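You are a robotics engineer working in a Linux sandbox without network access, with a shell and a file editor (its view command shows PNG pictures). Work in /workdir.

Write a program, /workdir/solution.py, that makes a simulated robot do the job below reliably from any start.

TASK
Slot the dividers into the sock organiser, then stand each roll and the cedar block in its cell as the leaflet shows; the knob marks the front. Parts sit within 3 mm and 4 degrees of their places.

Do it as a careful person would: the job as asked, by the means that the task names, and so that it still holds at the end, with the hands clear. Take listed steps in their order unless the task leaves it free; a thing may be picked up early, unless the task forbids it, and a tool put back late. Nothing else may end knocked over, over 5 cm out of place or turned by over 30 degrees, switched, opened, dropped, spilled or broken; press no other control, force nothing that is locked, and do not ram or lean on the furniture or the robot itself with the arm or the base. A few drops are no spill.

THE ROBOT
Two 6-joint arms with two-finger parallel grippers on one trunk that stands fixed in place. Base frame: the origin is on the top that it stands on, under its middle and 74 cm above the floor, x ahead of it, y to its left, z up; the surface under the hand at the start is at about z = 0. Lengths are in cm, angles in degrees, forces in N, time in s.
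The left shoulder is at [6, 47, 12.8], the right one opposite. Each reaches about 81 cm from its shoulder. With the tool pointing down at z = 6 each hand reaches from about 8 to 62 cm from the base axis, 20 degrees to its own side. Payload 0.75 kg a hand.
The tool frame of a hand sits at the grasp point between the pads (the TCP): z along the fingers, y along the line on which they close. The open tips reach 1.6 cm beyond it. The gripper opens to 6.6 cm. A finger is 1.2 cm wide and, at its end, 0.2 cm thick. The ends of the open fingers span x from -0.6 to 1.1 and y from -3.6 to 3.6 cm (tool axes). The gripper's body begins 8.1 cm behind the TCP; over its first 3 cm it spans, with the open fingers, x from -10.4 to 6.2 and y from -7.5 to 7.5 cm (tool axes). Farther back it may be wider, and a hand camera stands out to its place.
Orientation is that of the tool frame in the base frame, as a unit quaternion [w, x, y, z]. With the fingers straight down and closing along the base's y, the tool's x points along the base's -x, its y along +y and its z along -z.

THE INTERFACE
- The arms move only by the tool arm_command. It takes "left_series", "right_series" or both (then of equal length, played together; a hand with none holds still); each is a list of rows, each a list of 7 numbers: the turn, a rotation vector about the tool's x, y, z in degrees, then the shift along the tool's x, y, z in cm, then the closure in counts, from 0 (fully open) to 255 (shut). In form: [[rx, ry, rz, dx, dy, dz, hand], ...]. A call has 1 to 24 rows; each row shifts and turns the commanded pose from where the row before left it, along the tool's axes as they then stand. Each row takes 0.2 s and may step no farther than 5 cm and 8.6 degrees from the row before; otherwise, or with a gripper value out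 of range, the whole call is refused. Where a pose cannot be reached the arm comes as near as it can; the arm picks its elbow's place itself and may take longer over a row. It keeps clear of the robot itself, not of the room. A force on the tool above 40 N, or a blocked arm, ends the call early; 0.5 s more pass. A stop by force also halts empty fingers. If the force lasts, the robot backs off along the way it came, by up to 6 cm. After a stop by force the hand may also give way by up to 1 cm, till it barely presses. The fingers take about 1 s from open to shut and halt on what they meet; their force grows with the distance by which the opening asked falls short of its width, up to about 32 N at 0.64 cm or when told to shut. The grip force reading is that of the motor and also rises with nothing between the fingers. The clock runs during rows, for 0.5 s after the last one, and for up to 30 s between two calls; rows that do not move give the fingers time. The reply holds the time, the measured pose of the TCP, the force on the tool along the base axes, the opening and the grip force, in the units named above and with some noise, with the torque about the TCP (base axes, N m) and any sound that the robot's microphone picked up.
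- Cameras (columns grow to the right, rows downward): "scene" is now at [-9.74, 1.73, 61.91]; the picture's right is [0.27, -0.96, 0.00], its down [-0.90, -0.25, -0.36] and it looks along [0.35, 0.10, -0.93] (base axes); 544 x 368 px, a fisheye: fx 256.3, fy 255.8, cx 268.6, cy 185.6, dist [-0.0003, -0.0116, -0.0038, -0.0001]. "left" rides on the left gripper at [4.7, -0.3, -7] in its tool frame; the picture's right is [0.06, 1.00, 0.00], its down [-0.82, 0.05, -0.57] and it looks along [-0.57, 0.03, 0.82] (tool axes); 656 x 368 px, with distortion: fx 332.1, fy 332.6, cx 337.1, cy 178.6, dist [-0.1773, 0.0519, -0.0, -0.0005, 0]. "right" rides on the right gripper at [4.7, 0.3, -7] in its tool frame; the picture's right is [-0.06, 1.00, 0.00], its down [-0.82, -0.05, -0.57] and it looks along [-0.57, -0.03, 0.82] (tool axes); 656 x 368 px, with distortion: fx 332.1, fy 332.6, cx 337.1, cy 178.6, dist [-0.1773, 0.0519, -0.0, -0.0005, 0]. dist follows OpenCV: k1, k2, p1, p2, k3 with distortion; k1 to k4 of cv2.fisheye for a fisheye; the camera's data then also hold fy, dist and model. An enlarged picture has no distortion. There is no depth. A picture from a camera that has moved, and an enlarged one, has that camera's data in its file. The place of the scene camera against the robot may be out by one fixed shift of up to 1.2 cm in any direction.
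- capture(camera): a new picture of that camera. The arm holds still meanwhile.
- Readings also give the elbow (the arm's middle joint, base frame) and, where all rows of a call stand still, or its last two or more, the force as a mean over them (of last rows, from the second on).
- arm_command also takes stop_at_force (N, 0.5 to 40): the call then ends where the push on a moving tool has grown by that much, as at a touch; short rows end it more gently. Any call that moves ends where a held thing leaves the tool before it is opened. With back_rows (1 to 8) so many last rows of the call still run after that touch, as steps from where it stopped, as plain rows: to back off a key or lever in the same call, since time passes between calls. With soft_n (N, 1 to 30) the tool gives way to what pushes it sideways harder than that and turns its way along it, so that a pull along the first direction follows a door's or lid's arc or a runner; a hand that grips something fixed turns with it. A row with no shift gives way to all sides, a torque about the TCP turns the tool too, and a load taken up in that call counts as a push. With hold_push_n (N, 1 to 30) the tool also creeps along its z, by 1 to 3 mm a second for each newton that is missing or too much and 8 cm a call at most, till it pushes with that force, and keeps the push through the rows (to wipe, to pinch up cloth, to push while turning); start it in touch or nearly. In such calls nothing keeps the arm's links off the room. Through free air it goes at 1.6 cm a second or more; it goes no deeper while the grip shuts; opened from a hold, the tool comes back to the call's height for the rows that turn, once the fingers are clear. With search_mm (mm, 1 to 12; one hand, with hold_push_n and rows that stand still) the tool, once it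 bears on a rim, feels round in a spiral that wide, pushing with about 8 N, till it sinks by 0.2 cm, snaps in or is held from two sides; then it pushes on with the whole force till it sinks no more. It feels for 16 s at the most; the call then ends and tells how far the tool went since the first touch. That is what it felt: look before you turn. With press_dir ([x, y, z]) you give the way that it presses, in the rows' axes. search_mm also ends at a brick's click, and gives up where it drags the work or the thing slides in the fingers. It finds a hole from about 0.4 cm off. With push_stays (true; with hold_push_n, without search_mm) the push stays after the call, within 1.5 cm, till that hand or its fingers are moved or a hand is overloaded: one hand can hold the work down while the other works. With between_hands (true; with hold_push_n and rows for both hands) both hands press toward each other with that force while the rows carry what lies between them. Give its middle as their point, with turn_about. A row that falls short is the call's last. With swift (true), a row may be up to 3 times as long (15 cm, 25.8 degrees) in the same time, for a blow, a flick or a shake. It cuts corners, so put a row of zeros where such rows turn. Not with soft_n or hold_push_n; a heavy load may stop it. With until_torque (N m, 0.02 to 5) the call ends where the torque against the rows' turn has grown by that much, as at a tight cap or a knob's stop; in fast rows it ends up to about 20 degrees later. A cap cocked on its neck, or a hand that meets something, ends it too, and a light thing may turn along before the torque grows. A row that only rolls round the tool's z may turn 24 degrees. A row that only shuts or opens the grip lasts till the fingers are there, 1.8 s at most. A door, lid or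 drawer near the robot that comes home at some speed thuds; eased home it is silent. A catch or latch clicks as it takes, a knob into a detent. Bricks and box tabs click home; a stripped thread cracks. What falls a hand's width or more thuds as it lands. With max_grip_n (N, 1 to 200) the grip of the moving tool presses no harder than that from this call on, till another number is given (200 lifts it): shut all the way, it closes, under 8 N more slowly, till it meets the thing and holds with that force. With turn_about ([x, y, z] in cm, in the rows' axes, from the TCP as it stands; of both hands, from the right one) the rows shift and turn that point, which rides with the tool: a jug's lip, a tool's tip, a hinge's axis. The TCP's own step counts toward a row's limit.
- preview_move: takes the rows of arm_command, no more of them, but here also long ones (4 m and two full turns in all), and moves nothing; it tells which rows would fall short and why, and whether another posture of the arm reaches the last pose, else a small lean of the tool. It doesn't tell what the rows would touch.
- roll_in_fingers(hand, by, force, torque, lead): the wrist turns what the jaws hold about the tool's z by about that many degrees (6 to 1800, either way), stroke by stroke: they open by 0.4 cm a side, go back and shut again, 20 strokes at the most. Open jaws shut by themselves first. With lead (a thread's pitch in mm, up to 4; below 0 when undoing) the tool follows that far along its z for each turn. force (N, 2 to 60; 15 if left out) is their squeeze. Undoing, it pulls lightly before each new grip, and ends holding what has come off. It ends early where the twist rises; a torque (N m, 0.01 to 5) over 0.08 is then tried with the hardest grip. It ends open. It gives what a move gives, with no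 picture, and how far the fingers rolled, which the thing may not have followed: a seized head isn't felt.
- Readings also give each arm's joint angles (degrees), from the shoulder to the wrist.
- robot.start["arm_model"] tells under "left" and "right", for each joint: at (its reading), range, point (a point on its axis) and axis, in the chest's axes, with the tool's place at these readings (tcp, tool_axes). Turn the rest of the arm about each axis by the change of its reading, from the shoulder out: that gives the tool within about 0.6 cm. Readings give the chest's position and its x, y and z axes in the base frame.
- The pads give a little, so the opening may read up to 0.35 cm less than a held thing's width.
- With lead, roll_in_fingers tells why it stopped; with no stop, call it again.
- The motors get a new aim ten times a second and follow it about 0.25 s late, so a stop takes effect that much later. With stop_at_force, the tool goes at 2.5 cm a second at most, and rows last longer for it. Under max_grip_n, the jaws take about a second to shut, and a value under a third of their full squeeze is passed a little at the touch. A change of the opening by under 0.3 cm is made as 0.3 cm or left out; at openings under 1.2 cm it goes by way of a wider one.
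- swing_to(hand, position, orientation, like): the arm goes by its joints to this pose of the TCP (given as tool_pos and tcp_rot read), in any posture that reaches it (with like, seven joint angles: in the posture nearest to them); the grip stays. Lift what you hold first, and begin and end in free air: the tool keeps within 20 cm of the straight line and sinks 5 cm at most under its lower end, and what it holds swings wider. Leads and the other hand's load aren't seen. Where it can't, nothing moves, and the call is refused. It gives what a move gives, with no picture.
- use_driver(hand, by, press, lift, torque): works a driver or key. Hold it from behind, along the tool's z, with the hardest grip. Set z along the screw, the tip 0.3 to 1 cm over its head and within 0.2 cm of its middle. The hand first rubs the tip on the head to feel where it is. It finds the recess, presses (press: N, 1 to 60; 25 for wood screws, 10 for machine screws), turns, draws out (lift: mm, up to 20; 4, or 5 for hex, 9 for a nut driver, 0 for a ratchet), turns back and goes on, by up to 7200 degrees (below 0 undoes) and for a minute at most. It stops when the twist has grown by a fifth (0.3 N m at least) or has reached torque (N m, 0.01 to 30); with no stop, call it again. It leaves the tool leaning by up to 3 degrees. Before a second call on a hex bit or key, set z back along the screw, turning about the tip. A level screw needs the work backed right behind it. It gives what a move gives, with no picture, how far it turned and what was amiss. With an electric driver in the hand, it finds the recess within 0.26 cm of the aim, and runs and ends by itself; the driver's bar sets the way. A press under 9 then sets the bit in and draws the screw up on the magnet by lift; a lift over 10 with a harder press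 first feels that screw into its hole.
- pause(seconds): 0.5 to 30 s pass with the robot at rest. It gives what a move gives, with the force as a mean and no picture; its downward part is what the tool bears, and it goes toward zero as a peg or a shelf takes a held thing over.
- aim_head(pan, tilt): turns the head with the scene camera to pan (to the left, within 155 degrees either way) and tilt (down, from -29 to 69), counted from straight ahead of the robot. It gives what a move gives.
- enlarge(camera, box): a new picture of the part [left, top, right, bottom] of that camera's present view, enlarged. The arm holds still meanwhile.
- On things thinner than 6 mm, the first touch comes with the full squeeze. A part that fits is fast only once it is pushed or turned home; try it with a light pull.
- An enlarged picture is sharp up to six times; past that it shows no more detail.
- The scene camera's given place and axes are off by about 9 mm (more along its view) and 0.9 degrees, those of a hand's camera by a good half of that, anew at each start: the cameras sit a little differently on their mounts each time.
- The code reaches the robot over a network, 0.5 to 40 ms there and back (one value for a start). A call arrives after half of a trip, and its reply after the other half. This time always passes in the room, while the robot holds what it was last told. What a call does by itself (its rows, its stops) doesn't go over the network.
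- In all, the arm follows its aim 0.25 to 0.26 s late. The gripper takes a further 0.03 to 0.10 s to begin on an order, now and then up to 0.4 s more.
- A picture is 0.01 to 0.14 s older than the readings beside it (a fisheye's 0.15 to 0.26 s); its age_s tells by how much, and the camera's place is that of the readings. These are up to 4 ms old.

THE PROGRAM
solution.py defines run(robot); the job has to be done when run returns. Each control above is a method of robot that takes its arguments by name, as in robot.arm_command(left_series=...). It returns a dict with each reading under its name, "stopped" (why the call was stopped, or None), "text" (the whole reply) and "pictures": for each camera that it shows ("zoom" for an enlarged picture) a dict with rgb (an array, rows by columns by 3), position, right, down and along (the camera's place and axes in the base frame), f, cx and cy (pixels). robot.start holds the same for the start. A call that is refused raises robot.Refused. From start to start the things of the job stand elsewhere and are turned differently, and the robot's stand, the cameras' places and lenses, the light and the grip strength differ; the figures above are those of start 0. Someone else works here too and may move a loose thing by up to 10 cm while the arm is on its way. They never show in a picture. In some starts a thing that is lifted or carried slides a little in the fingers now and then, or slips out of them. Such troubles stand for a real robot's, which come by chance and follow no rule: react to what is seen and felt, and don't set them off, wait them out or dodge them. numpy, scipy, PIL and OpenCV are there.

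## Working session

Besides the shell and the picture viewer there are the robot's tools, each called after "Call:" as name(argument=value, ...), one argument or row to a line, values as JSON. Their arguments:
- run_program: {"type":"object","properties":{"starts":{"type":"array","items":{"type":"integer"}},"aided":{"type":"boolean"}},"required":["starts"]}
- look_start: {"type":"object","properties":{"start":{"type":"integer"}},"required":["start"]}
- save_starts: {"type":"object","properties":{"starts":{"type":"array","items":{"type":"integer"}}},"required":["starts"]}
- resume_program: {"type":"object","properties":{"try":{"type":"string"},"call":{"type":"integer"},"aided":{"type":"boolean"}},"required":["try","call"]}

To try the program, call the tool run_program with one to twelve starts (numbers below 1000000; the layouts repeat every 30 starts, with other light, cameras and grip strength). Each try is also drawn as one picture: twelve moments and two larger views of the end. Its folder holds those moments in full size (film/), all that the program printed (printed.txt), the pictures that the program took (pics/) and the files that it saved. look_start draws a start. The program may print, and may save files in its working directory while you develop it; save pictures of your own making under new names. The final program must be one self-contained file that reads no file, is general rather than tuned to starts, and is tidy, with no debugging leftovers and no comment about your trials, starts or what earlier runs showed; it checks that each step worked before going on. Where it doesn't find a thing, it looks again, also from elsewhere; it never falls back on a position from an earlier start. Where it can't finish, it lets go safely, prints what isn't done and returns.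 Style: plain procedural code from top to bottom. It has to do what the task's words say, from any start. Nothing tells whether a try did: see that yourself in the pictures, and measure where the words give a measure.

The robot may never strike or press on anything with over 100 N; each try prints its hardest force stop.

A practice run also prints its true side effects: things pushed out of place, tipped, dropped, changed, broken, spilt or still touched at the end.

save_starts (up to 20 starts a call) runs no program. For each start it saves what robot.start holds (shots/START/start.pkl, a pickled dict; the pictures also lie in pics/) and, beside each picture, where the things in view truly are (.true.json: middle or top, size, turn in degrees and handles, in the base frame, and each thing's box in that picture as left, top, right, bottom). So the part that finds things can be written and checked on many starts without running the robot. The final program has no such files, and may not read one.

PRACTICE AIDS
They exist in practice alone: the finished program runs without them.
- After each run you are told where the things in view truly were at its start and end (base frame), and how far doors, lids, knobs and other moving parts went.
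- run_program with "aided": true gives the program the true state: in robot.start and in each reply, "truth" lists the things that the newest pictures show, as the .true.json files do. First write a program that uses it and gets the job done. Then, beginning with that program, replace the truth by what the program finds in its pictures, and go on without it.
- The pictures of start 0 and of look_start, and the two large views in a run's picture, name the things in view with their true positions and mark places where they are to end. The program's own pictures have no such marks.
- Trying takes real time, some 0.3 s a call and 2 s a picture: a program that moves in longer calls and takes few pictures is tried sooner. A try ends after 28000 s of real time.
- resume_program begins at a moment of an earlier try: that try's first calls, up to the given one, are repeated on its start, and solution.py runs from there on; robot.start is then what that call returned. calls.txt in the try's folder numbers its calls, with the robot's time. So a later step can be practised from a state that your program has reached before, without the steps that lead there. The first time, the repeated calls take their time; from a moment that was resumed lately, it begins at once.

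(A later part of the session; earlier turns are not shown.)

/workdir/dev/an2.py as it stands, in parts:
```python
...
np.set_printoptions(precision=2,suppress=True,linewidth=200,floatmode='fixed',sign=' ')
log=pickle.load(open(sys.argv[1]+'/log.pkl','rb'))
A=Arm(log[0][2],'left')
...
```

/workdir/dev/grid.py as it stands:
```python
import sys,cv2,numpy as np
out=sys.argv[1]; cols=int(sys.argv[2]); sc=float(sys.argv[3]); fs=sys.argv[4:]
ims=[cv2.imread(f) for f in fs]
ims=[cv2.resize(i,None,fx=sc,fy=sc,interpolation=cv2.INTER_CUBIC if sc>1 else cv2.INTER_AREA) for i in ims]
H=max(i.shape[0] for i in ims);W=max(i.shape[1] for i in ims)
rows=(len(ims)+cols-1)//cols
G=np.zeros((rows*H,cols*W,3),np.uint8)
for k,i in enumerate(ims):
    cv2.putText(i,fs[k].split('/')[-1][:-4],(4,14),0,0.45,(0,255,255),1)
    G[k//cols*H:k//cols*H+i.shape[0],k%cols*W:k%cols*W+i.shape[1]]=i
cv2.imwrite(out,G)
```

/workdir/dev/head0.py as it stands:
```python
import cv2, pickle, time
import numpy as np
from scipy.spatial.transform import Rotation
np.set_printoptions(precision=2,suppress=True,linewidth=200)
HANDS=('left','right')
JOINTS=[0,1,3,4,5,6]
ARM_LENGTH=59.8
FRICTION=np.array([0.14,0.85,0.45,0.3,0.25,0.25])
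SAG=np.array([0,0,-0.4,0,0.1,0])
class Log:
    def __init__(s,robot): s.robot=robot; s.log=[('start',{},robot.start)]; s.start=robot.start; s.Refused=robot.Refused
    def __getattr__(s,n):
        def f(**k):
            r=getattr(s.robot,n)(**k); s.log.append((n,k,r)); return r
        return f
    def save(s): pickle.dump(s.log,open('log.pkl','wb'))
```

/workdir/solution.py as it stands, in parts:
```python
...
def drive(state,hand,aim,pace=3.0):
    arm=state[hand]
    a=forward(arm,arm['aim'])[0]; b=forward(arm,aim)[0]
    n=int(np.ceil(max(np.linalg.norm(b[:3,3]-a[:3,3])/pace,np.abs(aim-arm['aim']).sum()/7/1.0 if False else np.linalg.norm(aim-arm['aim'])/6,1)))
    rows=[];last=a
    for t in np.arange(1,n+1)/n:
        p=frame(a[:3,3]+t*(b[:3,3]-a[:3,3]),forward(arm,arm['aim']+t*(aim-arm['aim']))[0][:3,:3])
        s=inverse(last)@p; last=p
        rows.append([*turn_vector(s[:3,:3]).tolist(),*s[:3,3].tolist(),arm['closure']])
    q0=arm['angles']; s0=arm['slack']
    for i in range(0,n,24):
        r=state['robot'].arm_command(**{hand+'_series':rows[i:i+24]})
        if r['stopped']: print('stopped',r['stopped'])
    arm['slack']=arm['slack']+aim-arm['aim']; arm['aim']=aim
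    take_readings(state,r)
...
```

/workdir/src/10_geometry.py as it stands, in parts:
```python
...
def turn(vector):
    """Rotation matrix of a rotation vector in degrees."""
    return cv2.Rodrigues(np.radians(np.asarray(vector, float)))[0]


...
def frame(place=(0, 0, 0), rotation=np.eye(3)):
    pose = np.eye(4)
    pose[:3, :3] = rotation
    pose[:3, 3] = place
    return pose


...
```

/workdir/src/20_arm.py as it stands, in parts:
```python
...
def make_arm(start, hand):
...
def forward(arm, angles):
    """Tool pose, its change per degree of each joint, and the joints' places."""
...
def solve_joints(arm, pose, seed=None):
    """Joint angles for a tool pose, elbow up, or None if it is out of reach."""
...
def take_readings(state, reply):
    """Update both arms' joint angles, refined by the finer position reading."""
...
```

Call:
run_program(
  starts=[0,3,11],
  aided=true,
)

```text
start 0: the program ran to its end; ended at 188 s after 157 calls; force stops 0; side effects: none; picture: runs/008_start0/film.png
truly, at the start (base frame, cm): sock organiser middle [31.5, 2.0, 4.4], turned -90.0 degrees; long divider middle [37.8, 33.8, 2.9], turned -90.0 degrees; long divider middle [33.8, 33.8, 2.9], turned -90.0 degrees; short divider middle [29.8, 33.8, 2.9], turned -90.0 degrees; short divider middle [25.8, 33.9, 2.9], turned -90.0 degrees; short divider middle [21.8, 33.9, 2.9], turned -90.0 degrees; sock roll middle [30.5, -37.2, 4.0], turned -90.0 degrees; sock roll middle [38.7, -20.8, 4.0], turned -90.0 degrees; sock roll middle [22.3, -29.0, 4.0], turned -90.0 degrees; sock roll middle [38.7, -37.2, 4.0], turned -90.0 degrees; sock roll middle [38.7, -29.0, 4.0], turned -90.0 degrees; sock roll middle [22.3, -37.2, 4.0], turned -90.0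 degrees; rolled tie middle [30.5, -20.8, 4.2], turned -90.0 degrees; rolled tie middle [22.3, -20.8, 4.2], turned -90.0 degrees; cedar block middle [30.5, -29.0, 3.9], turned -90.0 degrees; sock tray middle [30.5, -29.0, 0.6], turned -90.0 degrees
truly, at the end (base frame, cm): sock organiser middle [31.5, 2.0, 4.4], turned -90.0 degrees; long divider middle [37.8, 33.8, 2.9], turned -90.0 degrees; long divider middle [33.8, 33.8, 2.9], turned -90.0 degrees; short divider middle [29.8, 33.8, 2.9], turned -90.0 degrees; short divider middle [25.8, 33.9, 2.9], turned -90.0 degrees; short divider middle [21.8, 33.9, 2.9], turned -90.0 degrees; sock roll middle [30.5, -37.2, 4.0], turned -90.0 degrees; sock roll middle [38.7, -20.8, 4.0], turned -90.0 degrees; sock roll middle [22.3, -29.0, 4.0], turned -90.0 degrees; sock roll middle [38.7, -37.2, 4.0], turned -90.0 degrees; sock roll middle [38.7, -29.0, 4.0], turned -90.0 degrees; sock roll middle [22.3, -37.2, 4.0], turned -90.0 degrees; rolled tie middle [30.5, -20.8, 4.2], turned -90.0 degrees; rolled tie middle [22.3, -20.8, 4.2], turned -90.0 degrees; cedar block middle [30.5, -29.0, 3.9], turned -90.0 degrees; divider tray middle [29.8, 33.8, 1.0], turned -90.0 degrees
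ttle [-0.06  0.04 -0.12 -0.05  0.24  0.08] slack [-0.09  0.64 -0.45 -0.3   0.17  0.25]
   settle [ 0.09 -0.03  0.05 -0.12 -0.16 -0.19] slack [ 0.08  0.61 -0.31  0.3   0.11 -0.25]
   settle [ 0.04  0.06  0.06 -0.03 -0.09  0.13] slack [ 0.03  0.51 -0.04  0.3  -0.03 -0.21]
   settle [0.   0.19 0.12 0.44 0.01 0.4 ] slack [-0.07  0.42  0.45 -0.13 -0.14  0.25]
right go err [ 0.05  0.13 -0.25 -0.61 -0.29 -0.12] [ 57.    27.09  58.29   8.93  84.62 -41.9 ]
right go err [ 0.02  0.4  -0.35 -0.68 -0.41 -0.11] [ 70.67  33.93  33.73  -3.58 109.79  51.87]
right go err [ 0.12  0.19 -0.13 -0.48 -0.06  0.12] [ 49.3   19.4   78.6   17.02  73.68 -65.48]
right go err [ 0.21 -0.14  0.5   0.23 -0.65 -0.12] [54.17 19.27 60.15  0.8  95.7  -9.21]
   settle [-0.07  0.1   0.26  0.21 -0.43  0.03] slack [-0.11  0.25  0.45 -0.05 -0.11 -0.25]
   settle [-0.25  0.19  0.08  0.29  0.1   0.45] slack [-0.14  0.35  0.44 -0.07 -0.04 -0.12]
   settle [-0.11 -0.01  0.    0.09  0.28 -0.13] slack [-0.13  0.45  0.3  -0.3  -0.09 -0.03]
   settle [ 0.01 -0.03 -0.23 -0.41 -0.01 -0.03] slack [-0.14 -0.6   0.19 -0.05 -0.17 -0.09]
   settle [ 0.07  0.04 -0.18  0.03 -0.12 -0.08] slack [-0.14 -0.64 -0.45  0.28  0.25 -0.14]
   settle [ 0.05  0.05 -0.03  0.23 -0.25 -0.05] slack [-0.14 -0.51 -0.45  0.3   0.25 -0.2 ]
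   settle [-0.04 -0.28  0.35  0.1   0.08  0.05] slack [ 0.1  -0.28  0.15 -0.27 -0.15  0.25]
   settle [ 0.05 -0.16  0.3   0.37 -0.31 -0.4 ] slack [ 0.14  0.85 -0.07 -0.24 -0.03  0.01]
   settle [-0.09 -0.04 -0.12 -0.54  0.03 -0.19] slack [-0.06  0.73 -0.36  0.09 -0.14 -0.25]
   settle [-0.07  0.17 -0.13 -0.17  0.03  0.41] slack [-0.14  0.43  0.42  0.15 -0.25 -0.05]
   settle [-0.07  0.17 -0.14 -0.17  0.05  0.21] slack [-0.14 -0.77  0.45  0.21 -0.25  0.16]
   settle [-0.01 -0.02 -0.1  -0.26  0.34 -0.13] slack [-0.09 -0.85  0.45  0.1  -0.25  0.05]
right go err [ 0.02  0.26 -0.29 -0.88 -0.49  0.18] [ 71.98  39.63  32.17  -6.75 107.17  79.81]
right go err [-0.03  0.27 -0.38 -0.53 -0.16  0.1 ] [ 65.71  36.58  31.15  -4.59 111.46  78.2 ]
right go err [-0.15  0.33 -1.15 -1.76 -0.34  0.23] [ 76.89  40.63  35.82 -15.38 103.22  86.85]
right go err [ 0.02  0.31 -0.23 -0.12 -0.18  0.06] [ 72.7    9.84  76.9  -11.56  79.75  40.95]
right go err [-0.02  0.31 -0.3  -0.57  0.2   0.3 ] [ 61.27  39.39  42.8   -4.46 105.01 -31.82]
right go err [ 0.05  0.36 -0.45 -0.86 -0.07  0.22] [ 65.19  41.71  36.74   1.34  97.39 -17.59]
right go err [ 0.23 -0.07  0.44  0.3  -1.57 -0.25] [ 14.77 -30.78 116.3    0.01  94.52  14.73]

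start 3: the program ran to its end; ended at 188 s after 158 calls; force stops 0; side effects: none; picture: runs/008_start3/film.png
truly, at the start (base frame, cm): sock organiser middle [36.5, 2.0, 4.4], turned -90.0 degrees; long divider middle [44.6, 34.7, 2.9], turned -88.0 degrees; long divider middle [40.6, 34.5, 2.9], turned -88.0 degrees; short divider middle [36.6, 34.4, 2.9], turned -88.0 degrees; short divider middle [32.6, 34.3, 2.9], turned -88.0 degrees; short divider middle [28.6, 34.1, 2.9], turned -88.0 degrees; sock roll middle [35.5, -37.2, 4.0], turned -90.0 degrees; sock roll middle [43.7, -20.8, 4.0], turned -90.0 degrees; sock roll middle [27.3, -29.0, 4.0], turned -90.0 degrees; sock roll middle [43.7, -37.2, 4.0], turned -90.0 degrees; sock roll middle [43.7, -29.0, 4.0], turned -90.0 degrees; sock roll middle [27.3, -37.2, 4.0], turned -90.0 degrees; rolled tie middle [35.5, -20.8, 4.2], turned -90.0 degrees; rolled tie middle [27.3, -20.8, 4.2], turned -90.0 degrees; cedar block middle [35.5, -29.0, 3.9], turned -90.0 degrees; sock tray middle [35.5, -29.0, 0.6], turned -90.0 degrees
truly, at the end (base frame, cm): sock organiser middle [36.5, 2.0, 4.4], turned -90.0 degrees; long divider middle [44.6, 34.7, 2.9], turned -88.0 degrees; long divider middle [40.6, 34.5, 2.9], turned -88.0 degrees; short divider middle [36.6, 34.4, 2.9], turned -88.0 degrees; short divider middle [32.6, 34.3, 2.9], turned -88.0 degrees; short divider middle [28.6, 34.1, 2.9], turned -88.0 degrees; sock roll middle [35.5, -37.2, 4.0], turned -90.0 degrees; sock roll middle [43.7, -20.8, 4.0], turned -90.0 degrees; sock roll middle [27.3, -29.0, 4.0], turned -90.0 degrees; sock roll middle [43.7, -37.2, 4.0], turned -90.0 degrees; sock roll middle [43.7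, -29.0, 4.0], turned -90.0 degrees; sock roll middle [27.3, -37.2, 4.0], turned -90.0 degrees; rolled tie middle [35.5, -20.8, 4.2], turned -90.0 degrees; rolled tie middle [27.3, -20.8, 4.2], turned -90.0 degrees; cedar block middle [35.5, -29.0, 3.9], turned -90.0 degrees; sock tray middle [35.5, -29.0, 0.6], turned -90.0 degrees
truly, parts that move: socket bar switch turns from -6 (shut) to 6 (open) degrees: -6 at the start, -6 to -6 on the way, -6 at the end
ack [-0.03 -0.4  -0.31  0.3  -0.25 -0.25]
   settle [-0.1   0.12  0.1   0.29  0.15  0.38] slack [-0.14 -0.33 -0.19  0.01 -0.14  0.07]
   settle [0.02 0.05 0.12 0.35 0.15 0.12] slack [-0.02 -0.24 -0.06 -0.3   0.24  0.25]
right go err [ 0.13  0.08 -0.45 -0.75 -0.05 -0.01] [ 55.29  32.79  60.49   4.92  69.77 -16.49]
right go err [ 0.17  0.14 -0.41 -0.63 -0.12 -0.09] [ 64.53  28.18  65.07 -12.73  82.8   73.32]
right go err [ 0.24  0.25 -0.24 -0.26 -0.34 -0.02] [ 52.87  16.58  75.11   4.95  80.05 -31.16]
right go err [ 0.15  0.16 -0.09 -0.55 -0.44 -0.25] [65.6  12.3  77.61 -7.51 81.07 40.  ]
   settle [-0.15 -0.1   0.19  0.21  0.02 -0.11] slack [-0.14 -0.33  0.18  0.15 -0.16 -0.25]
   settle [ 0.01 -0.09  0.18  0.43  0.1   0.39] slack [ 0.07  0.85 -0.45 -0.21  0.1   0.25]
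   settle [ 0.04 -0.11  0.06  0.15  0.12 -0.09] slack [ 0.14  0.85 -0.45 -0.3   0.25  0.25]
   settle [ 0.   -0.04 -0.02  0.09 -0.13  0.18] slack [ 0.14  0.85 -0.45 -0.24  0.25  0.25]
   settle [ 0.08 -0.01 -0.17 -0.28 -0.09 -0.33] slack [ 0.12  0.62 -0.45  0.01  0.21 -0.1 ]
   settle [ 0.07  0.02 -0.08 -0.31 -0.1  -0.14] slack [ 0.08  0.34 -0.19  0.3  -0.03 -0.25]
   settle [-0.08  0.21 -0.21 -0.35  0.22 -0.01] slack [-0.14 -0.85  0.45  0.27 -0.25 -0.07]
   settle [-0.09 -0.07  0.03  0.36  0.01 -0.1 ] slack [-0.14 -0.42 -0.11  0.14  0.18 -0.25]
   settle [ 0.03 -0.15  0.07  0.3  -0.23 -0.07] slack [-0.07  0.85 -0.45 -0.06  0.25 -0.25]
   settle [ 0.13 -0.09  0.18  0.16 -0.06 -0.04] slack [ 0.14  0.85 -0.38 -0.1   0.19  0.25]
   settle [-0.05 -0.01  0.1  -0.15  0.02 -0.08] slack [ 0.06  0.8  -0.1  -0.04 -0.2   0.13]
   settle [-0.02  0.07 -0.07 -0.29  0.03  0.23] slack [-0.14  0.51  0.45  0.02 -0.25  0.05]
right go err [ 0.09  0.27 -0.29 -0.52  0.13 -0.07] [ 48.96  17.46  63.06   6.03  84.74 -22.23]
right go err [ 0.17  0.09 -0.22 -0.18  0.32 -0.15] [ 40.21  29.29  43.47  10.42 104.82 -75.08]
right go err [ 0.11  0.25 -0.58 -0.76  0.59  0.11] [ 46.17  31.1   45.04  10.77 100.27 -70.18]
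right go err [ 0.11 -0.   -0.23 -0.39 -0.25  0.15] [ 62.92  13.96  90.53 -10.28  54.26  26.03]
right go err [ 0.11  0.03 -0.39 -0.48  0.03 -0.06] [ 57.97  22.01  73.92 -10.16  72.29  41.31]
right go err [-0.03  0.11 -0.13 -0.38 -0.29  0.1 ] [ 71.6    6.63  84.6  -11.67  73.61  38.34]
stopped stopped in row 13 (right hand): the arm was blocked (upper arm on something outside); the commanded pose is now the measured one
right go err [-0.23  7.33 -0.68 -1.11 -3.16  7.33] [ 14.76 -30.78 116.29   0.01  94.53  14.72]

start 11: the program ran to its end; ended at 175 s after 156 calls; force stops 0; side effects: none; picture: runs/008_start11/film.png
truly, at the start (base frame, cm): sock organiser middle [36.5, -3.0, 4.4], turned -90.0 degrees; long divider middle [43.2, 29.5, 2.9], turned -87.0 degrees; long divider middle [39.2, 29.3, 2.9], turned -87.0 degrees; short divider middle [35.2, 29.1, 2.9], turned -87.0 degrees; short divider middle [31.2, 28.9, 2.9], turned -87.0 degrees; short divider middle [27.2, 28.8, 2.9], turned -87.0 degrees; sock roll middle [35.5, -42.2, 4.0], turned -90.0 degrees; sock roll middle [43.7, -25.8, 4.0], turned -90.0 degrees; sock roll middle [27.3, -34.0, 4.0], turned -90.0 degrees; sock roll middle [43.7, -42.2, 4.0], turned -90.0 degrees; sock roll middle [43.7, -34.0, 4.0], turned -90.0 degrees; sock roll middle [27.3, -42.2, 4.0], turned -90.0 degrees; rolled tie middle [35.5, -25.8, 4.2], turned -90.0 degrees; rolled tie middle [27.3, -25.8, 4.2], turned -90.0 degrees; cedar block middle [35.5, -34.0, 3.9], turned -90.0 degrees; sock tray middle [35.5, -34.0, 0.6], turned -90.0 degrees
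truly, at the end (base frame, cm): sock organiser middle [36.5, -3.0, 4.4], turned -90.0 degrees; long divider middle [43.2, 29.5, 2.9], turned -87.0 degrees; long divider middle [39.2, 29.3, 2.9], turned -87.0 degrees; short divider middle [35.2, 29.1, 2.9], turned -87.0 degrees; short divider middle [31.2, 28.9, 2.9], turned -87.0 degrees; short divider middle [27.2, 28.8, 2.9], turned -87.0 degrees; sock roll middle [35.5, -42.2, 4.0], turned -90.0 degrees; sock roll middle [43.7, -25.8, 4.0], turned -90.0 degrees; sock roll middle [27.3, -34.0, 4.0], turned -90.0 degrees; sock roll middle [43.7, -42.2, 4.0], turned -90.0 degrees; sock roll middle [43.7, -34.0, 4.0], turned -90.0 degrees; sock roll middle [27.3, -42.2, 4.0], turned -90.0 degrees; rolled tie middle [35.5, -25.8, 4.2], turned -90.0 degrees; rolled tie middle [27.3, -25.8, 4.2], turned -90.0 degrees; cedar block middle [35.5, -34.0, 3.9], turned -90.0 degrees; sock tray middle [35.5, -34.0, 0.6], turned -90.0 degrees
truly, parts that move: socket bar switch turns from -6 (shut) to 6 (open) degrees: -6 at the start, -6 to -6 on the way, -6 at the end
ttle [-0.1   0.05 -0.01  0.16  0.12 -0.05] slack [ 0.07 -0.79  0.35  0.05 -0.07  0.1 ]
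   settle [-0.09 -0.14 -0.03 -0.2   0.15  0.1 ] slack [-0.07 -0.61 -0.45 -0.01  0.04 -0.  ]
   settle [-0.02 -0.06  0.06 -0.   -0.07  0.15] slack [-0.07 -0.45 -0.45  0.03 -0.13  0.25]
   settle [ 0.06  0.    0.21  0.21 -0.21  0.11] slack [-0.03 -0.27 -0.36  0.09 -0.09  0.25]
right go err [ 0.1   0.12 -0.42 -0.59  0.18  0.05] [62.7  28.27 55.63 -4.69 91.24 43.79]
right go err [ 0.22  0.07 -0.15 -0.35  0.03 -0.06] [ 47.34  19.92  78.34  10.63  74.67 -57.02]
right go err [ 0.11  0.02  0.01 -0.23 -0.17  0.04] [ 58.2    4.08  98.16 -10.75  57.73  28.63]
right go err [0.1  0.04 0.1  0.07 0.02 0.15] [ 50.13  -0.13  92.62   2.96  74.63 -13.1 ]
   settle [-0.04 -0.04  0.23  0.1  -0.1   0.21] slack [ 0.12 -0.12  0.39 -0.29 -0.25  0.25]
   settle [ 0.01  0.04  0.24  0.22 -0.27 -0.26] slack [ 0.02  0.05  0.45 -0.14 -0.25 -0.13]
   settle [-0.02  0.08  0.08  0.37 -0.26 -0.27] slack [-0.14  0.26  0.28  0.22  0.18 -0.25]
   settle [ 0.    0.08 -0.01  0.13 -0.06  0.23] slack [-0.14 -0.55  0.4   0.19  0.25 -0.03]
   settle [-0.02 -0.07  0.    0.07  0.19 -0.13] slack [ 0.   -0.46  0.31 -0.01  0.19  0.19]
   settle [-0.01 -0.09  0.    0.06  0.19 -0.15] slack [ 0.14 -0.36  0.2  -0.3   0.12  0.21]
   settle [ 0.01 -0.11  0.25  0.07 -0.5   0.17] slack [ 0.1  -0.31  0.34  0.01 -0.13  0.25]
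   settle [ 0.   -0.1   0.2   0.26 -0.39 -0.35] slack [-0.08  0.85  0.12  0.3   0.11 -0.13]
   settle [-0.05  0.   -0.03  0.16 -0.   -0.07] slack [-0.1   0.85 -0.45  0.22  0.25 -0.25]
   settle [-0.1  -0.05 -0.2  -0.52  0.25  0.16] slack [-0.14  0.67 -0.45 -0.   -0.05 -0.24]
   settle [ 0.   -0.01 -0.12 -0.23  0.17  0.19] slack [-0.12  0.48 -0.41  0.18 -0.25 -0.02]
   settle [ 0.11  0.07 -0.11  0.04  0.04 -0.25] slack [-0.06  0.25 -0.34  0.16 -0.07 -0.02]
right go err [ 0.1   0.07 -0.36 -0.64  0.02 -0.01] [ 48.89  28.46  65.97  13.75  79.56 -67.26]
right go err [-0.02  0.09 -0.39 -0.93 -0.08 -0.03] [ 62.81  30.52  41.94  -4.56 101.36  35.01]
right go err [ 0.17  0.09 -0.22 -0.42  0.16 -0.16] [ 54.81  32.93  58.45  -0.41  90.66 -11.41]
right go err [ 0.22  0.08 -0.23 -0.33  0.19 -0.09] [ 47.76  24.7   69.95   2.57  82.8  -45.22]
right go err [ 0.1   0.12 -0.32 -0.62  0.41 -0.03] [ 49.56  16.51  68.35   5.9   87.43 -37.44]
right go err [-0.06  0.1  -0.28 -0.76 -0.22 -0.06] [ 70.11  18.85  77.76 -17.58  69.84  53.91]
right go err [-0.11  0.06  0.37  0.56 -0.73 -0.13] [ 14.69 -30.84 116.33   0.01  94.56  14.65]
```

```bash
cd /workdir; ls runs; head -50 runs/008_start0/printed.txt | cut -c1-130
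```

```text
002_start1
004_start0
005_start0
006_start0
007_start0
008_start0
008_start11
008_start3
left go err [ 0.11  0.02  0.15 -1.23 -0.95  0.19] [ 14.69 -30.78 116.3    0.01  94.53  14.66]
right go err [-0.08 -0.01  0.18  0.36 -0.72  0.07] [ 20.25 -29.61 115.53   0.02  94.14  20.2 ]
left go err [ 0.06  0.06 -0.11  0.17  0.05  0.14] [ 55.57  33.98  38.75  -3.45 111.98 -35.24]
left go err [-0.01  0.11  0.25 -0.48 -0.13 -0.15] [ 47.61   4.87  80.46  13.28  82.81 -48.6 ]
left go err [ 0.15 -0.11 -0.13  0.02 -0.22  0.15] [ 59.75  33.55  37.23   9.9  109.21  91.64]
left go err [-0.09 -0.08 -0.39  0.24 -0.04 -0.13] [ 64.53  40.32  44.85  -1.16  98.4  -17.94]
   settle [ 0.04 -0.21 -0.52  0.46 -0.01 -0.12] slack [-0.08 -0.85  0.45  0.3  -0.25 -0.24]
   settle [-0.1   0.03  0.02  0.18 -0.03 -0.22] slack [-0.14 -0.79  0.37  0.3  -0.25 -0.13]
   settle [-0.08 -0.02  0.   -0.01 -0.13  0.07] slack [-0.14 -0.66  0.15  0.3  -0.1  -0.06]
   settle [ 0.01  0.09  0.54 -0.36  0.16  0.21] slack [ 0.02  0.81  0.05 -0.   -0.25  0.09]
   settle [ 0.07  0.08  0.16 -0.31  0.05  0.42] slack [ 0.14  0.85 -0.05 -0.3  -0.01 -0.17]
   settle [ 0.13  0.16  0.04 -0.08 -0.03 -0.04] slack [ 0.14  0.85 -0.45 -0.29  0.25  0.01]
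   settle [-0.08  0.04 -0.33  0.31  0.08 -0.22] slack [ 0.05  0.8  -0.45 -0.23  0.25 -0.04]
   settle [-0.04 -0.03  0.08  0.35 -0.01 -0.02] slack [-0.14  0.4   0.41 -0.08 -0.25  0.1 ]
   settle [-0.   -0.2   0.01 -0.03 -0.08 -0.03] slack [-0.14 -0.85  0.45  0.24 -0.25  0.03]
   settle [-0.   -0.03 -0.48  0.13  0.26  0.23] slack [ 0.11 -0.85 -0.02 -0.3   0.24 -0.25]
   settle [ 0.06  0.04 -0.26  0.21 -0.14 -0.2 ] slack [ 0.13 -0.85 -0.45 -0.07  0.25 -0.05]
   settle [-0.05 -0.06  0.18 -0.   -0.23 -0.23] slack [-0.03 -0.85 -0.06  0.3  -0.01  0.25]
left go err [-0.07 -0.15 -0.07 -0.34  0.11  0.08] [59.61 25.56 66.73 -0.48 86.96 32.38]
left go err [ 0.1  -0.09 -0.14 -0.18  0.24  0.15] [ 60.32  39.1   42.36 -11.11 104.48 -62.63]
left go err [-0.09  0.08  0.04 -0.32  0.03  0.19] [60.7  15.88 79.57  1.14 76.73 -8.35]
left go err [ 0.04 -0.01 -0.16 -0.04  0.07 -0.05] [ 60.31  39.84  43.21  -3.1   99.5  -50.51]
   settle [-0.14 -0.09  0.1   0.24  0.07 -0.14] slack [-0.14  0.42  0.45  0.24 -0.25  0.15]
   settle [ 0.1  -0.12  0.05 -0.15  0.03  0.09] slack [-0.07 -0.85  0.45  0.13 -0.25  0.13]
   settle [ 0.07 -0.   -0.33  0.23  0.24  0.11] slack [ 0.14 -0.85  0.45 -0.26 -0.25  0.11]
   settle [ 0.08  0.1  -0.17 -0.12 -0.16 -0.11] slack [ 0.14 -0.42 -0.45 -0.21  0.25  0.25]
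   settle [-0.01  0.2   0.19  0.09 -0.14  0.39] slack [ 0.14  0.85 -0.45 -0.06  0.25 -0.09]
   settle [-0.18 -0.06  0.18  0.06 -0.16  0.01] slack [-0.12  0.85 -0.28  0.3   0.   -0.25]
   settle [-0.25 -0.15  0.03 -0.01  0.23 -0.29] slack [-0.14  0.7   0.45  0.1  -0.25  0.14]
   settle [ 0.1   0.03 -0.66  0.18  0.22  0.04] slack [ 0.01  0.54 -0.45 -0.28  0.25  0.19]
   settle [ 0.01  0.17 -0.43  0.56  0.35  0.06] slack [ 0.14  0.4  -0.45 -0.29  0.25  0.23]
   settle [ 0.16  0.09 -0.    0.12  0.05  0.24] slack [ 0.14 -0.66 -0.13 -0.27 -0.02  0.21]
   settle [ 0.02 -0.05  0.17 -0.04 -0.15  0.12] slack [ 0.1  -0.78  0.45 -0.16 -0.25  0.08]
   settle [-0.05 -0.04  0.1  -0.36 -0.1  -0.35] slack [-0.11 -0.41 -0.02  0.07  0.22  0.11]
left go err [ 0.03  0.11  0.24 -0.26 -0.28  0.2 ] [ 70.63  -3.13 105.86 -13.    55.45  31.47]
left go err [-0.03 -0.07 -0.24  0.08  0.24 -0.04] [ 61.04  38.    47.6    3.8   92.56 -64.07]
left go err [-0.12 -0.04 -0.01 -0.38  0.35  0.16] [ 55.75  23.48  56.8    7.19 102.24  71.06]
left go err [ 0.12 -0.05 -0.02  0.08 -0.08 -0.  ] [58.73 25.54 67.26 -1.   82.26 11.34]
left go err [ 0.01 -0.14 -0.03 -0.44  0.26  0.01] [ 57.29  15.91  73.39   2.12  87.29 -32.08]
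left go err [ 0.02  0.05 -0.1  -0.14  0.1   0.12] [ 52.64  26.13  58.92  -0.86  98.14 -15.01]
left go err [-0.01 -0.21 -0.06 -1.54 -1.23  0.27] [ 14.69 -30.78 116.3    0.01  94.53  14.66]
right go err [ 0.05  0.59 -0.2  -0.04 -0.08  0.02] [ 47.6   12.78  78.8   14.18  77.5  -53.29]
right go err [ 0.02  0.15 -0.24 -0.66 -0.23  0.18] [ 61.    32.6   58.59   5.77  78.3  -29.04]
right go err [ 0.28  0.25 -0.17 -0.57 -0.23  0.19] [ 52.51  28.02  48.3    3.74 101.89 -63.47]
right go err [ 0.01  0.24  0.29 -0.38 -0.11 -0.1 ] [ 49.71   6.49  94.9   11.56  65.13 -41.19]
   settle [-0.09 -0.01 -0.04  0.42  0.1  -0.32] slack [-0.1   0.51 -0.14 -0.04  0.25 -0.25]
   settle [-0.1  -0.11 -0.09  0.11 -0.04  0.24] slack [ 0.11  0.85 -0.45 -0.3   0.25  0.14]
   settle [-0.   -0.12  0.    0.04 -0.26  0.03] slack [ 0.14  0.85 -0.45 -0.16  0.25  0.25]
   settle [-0.1  -0.08  0.36  0.19  0.12  0.11] slack [ 0.03  0.85 -0.3  -0.07 -0.25  0.04]
   settle [ 0.03  0.04  0.24  0.38 -0.01 -0.18] slack [ 0.14  0.85  0.37 -0.3  -0.25  0.13]
```

```bash
cd /workdir; cat > dev/an3.py <<'E'
exec(open('dev/head0.py').read()+open('src/10_geometry.py').read()+open('src/20_arm.py').read())
import sys
W=420
G=np.full((2*W,4*W,3),255,np.uint8)
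for ri,run in enumerate(sys.argv[1:]):
  log=pickle.load(open(run+'/log.pkl','rb'))
  st={h:make_arm(log[0][2],h) for h in HANDS}; take_readings(st,log[0][2])
  for n,k,r in log[1:]:
    if n not in('arm_command','pause'): continue
    old={h:(st[h]['angles'].copy(),st[h]['aim'].copy()) for h in HANDS}
    take_readings(st,r)
    for hi,h in enumerate(HANDS):
        if h+'_series' not in k: continue
        a=st[h]; T=forward(a,a['aim'])[0]
        for row in k[h+'_series']: T=T@frame(row[3:6],turn(row[:3]))
        q=solve_joints(a,T,a['aim'])
        if q is None: continue
        a['aim']=q
        if len(k[h+'_series'])==1:
            for c,j in enumerate([0,1,2,5]):
                dq=a['angles'][j]-old[h][0][j]; lag=q[j]-old[h][0][j]
                sc=[300,90,90,200][c]
                cv2.line(G,(c*W,hi*W+W//2),(c*W+W,hi*W+W//2),(200,200,200));cv2.line(G,(c*W+W//2,hi*W),(c*W+W//2,hi*W+W),(200,200,200));cv2.line(G,(c*W,hi*W+W),(c*W+W,hi*W),(200,200,200))
                cv2.putText(G,f'{h} j{j} +-{W/2/sc:.2f}',(c*W+5,hi*W+15),0,.5,(0,0,0))
                cv2.circle(G,(int(c*W+W/2+lag*sc),int(hi*W+W/2-dq*sc)),3,[(255,0,0),(0,160,0),(0,0,255)][ri],-1)
cv2.imwrite('view/a.png',G)
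E
python3 dev/an3.py runs/008_start{0,3,11}; cat dev/base.py > solution.py; cat >> solution.py <<'E'
def run(robot):
    for pan,tilt in((-90,35),(-140,35),(90,35),(140,35)):
        robot.aim_head(pan=pan,tilt=tilt); robot.pause(seconds=0.5); robot.capture(camera='scene')
E
```

```text
(no output)
```

Call:
run_program(
  starts=[3],
  aided=true,
)

```text
start 3: the program ran to its end; ended at 13 s after 12 calls; force stops 0; side effects: none; picture: runs/009_start3/film.png
truly, at the start (base frame, cm): sock organiser middle [36.5, 2.0, 4.4], turned -90.0 degrees; long divider middle [44.6, 34.7, 2.9], turned -88.0 degrees; long divider middle [40.6, 34.5, 2.9], turned -88.0 degrees; short divider middle [36.6, 34.4, 2.9], turned -88.0 degrees; short divider middle [32.6, 34.3, 2.9], turned -88.0 degrees; short divider middle [28.6, 34.1, 2.9], turned -88.0 degrees; sock roll middle [35.5, -37.2, 4.0], turned -90.0 degrees; sock roll middle [43.7, -20.8, 4.0], turned -90.0 degrees; sock roll middle [27.3, -29.0, 4.0], turned -90.0 degrees; sock roll middle [43.7, -37.2, 4.0], turned -90.0 degrees; sock roll middle [43.7, -29.0, 4.0], turned -90.0 degrees; sock roll middle [27.3, -37.2, 4.0], turned -90.0 degrees; rolled tie middle [35.5, -20.8, 4.2], turned -90.0 degrees; rolled tie middle [27.3, -20.8, 4.2], turned -90.0 degrees; cedar block middle [35.5, -29.0, 3.9], turned -90.0 degrees; sock tray middle [35.5, -29.0, 0.6], turned -90.0 degrees
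truly, at the end (base frame, cm): sock organiser middle [36.5, 2.0, 4.4], turned -90.0 degrees; long divider middle [44.6, 34.7, 2.9], turned -88.0 degrees; long divider middle [40.6, 34.5, 2.9], turned -88.0 degrees; short divider middle [36.6, 34.4, 2.9], turned -88.0 degrees; short divider middle [32.6, 34.3, 2.9], turned -88.0 degrees; short divider middle [28.6, 34.1, 2.9], turned -88.0 degrees; sock roll middle [35.5, -37.2, 4.0], turned -90.0 degrees; sock roll middle [43.7, -20.8, 4.0], turned -90.0 degrees; sock roll middle [27.3, -29.0, 4.0], turned -90.0 degrees; sock roll middle [43.7, -37.2, 4.0], turned -90.0 degrees; sock roll middle [43.7, -29.0, 4.0], turned -90.0 degrees; sock roll middle [27.3, -37.2, 4.0], turned -90.0 degrees; rolled tie middle [35.5, -20.8, 4.2], turned -90.0 degrees; rolled tie middle [27.3, -20.8, 4.2], turned -90.0 degrees; cedar block middle [35.5, -29.0, 3.9], turned -90.0 degrees; sock tray middle [35.5, -29.0, 0.6], turned -90.0 degrees
```

```bash
cd /workdir; python3 dev/grid.py view/b.png 2 1.2 $(ls runs/009_start3/pics/*scene.png | tail -n 4)
```

```text
(no output)
```

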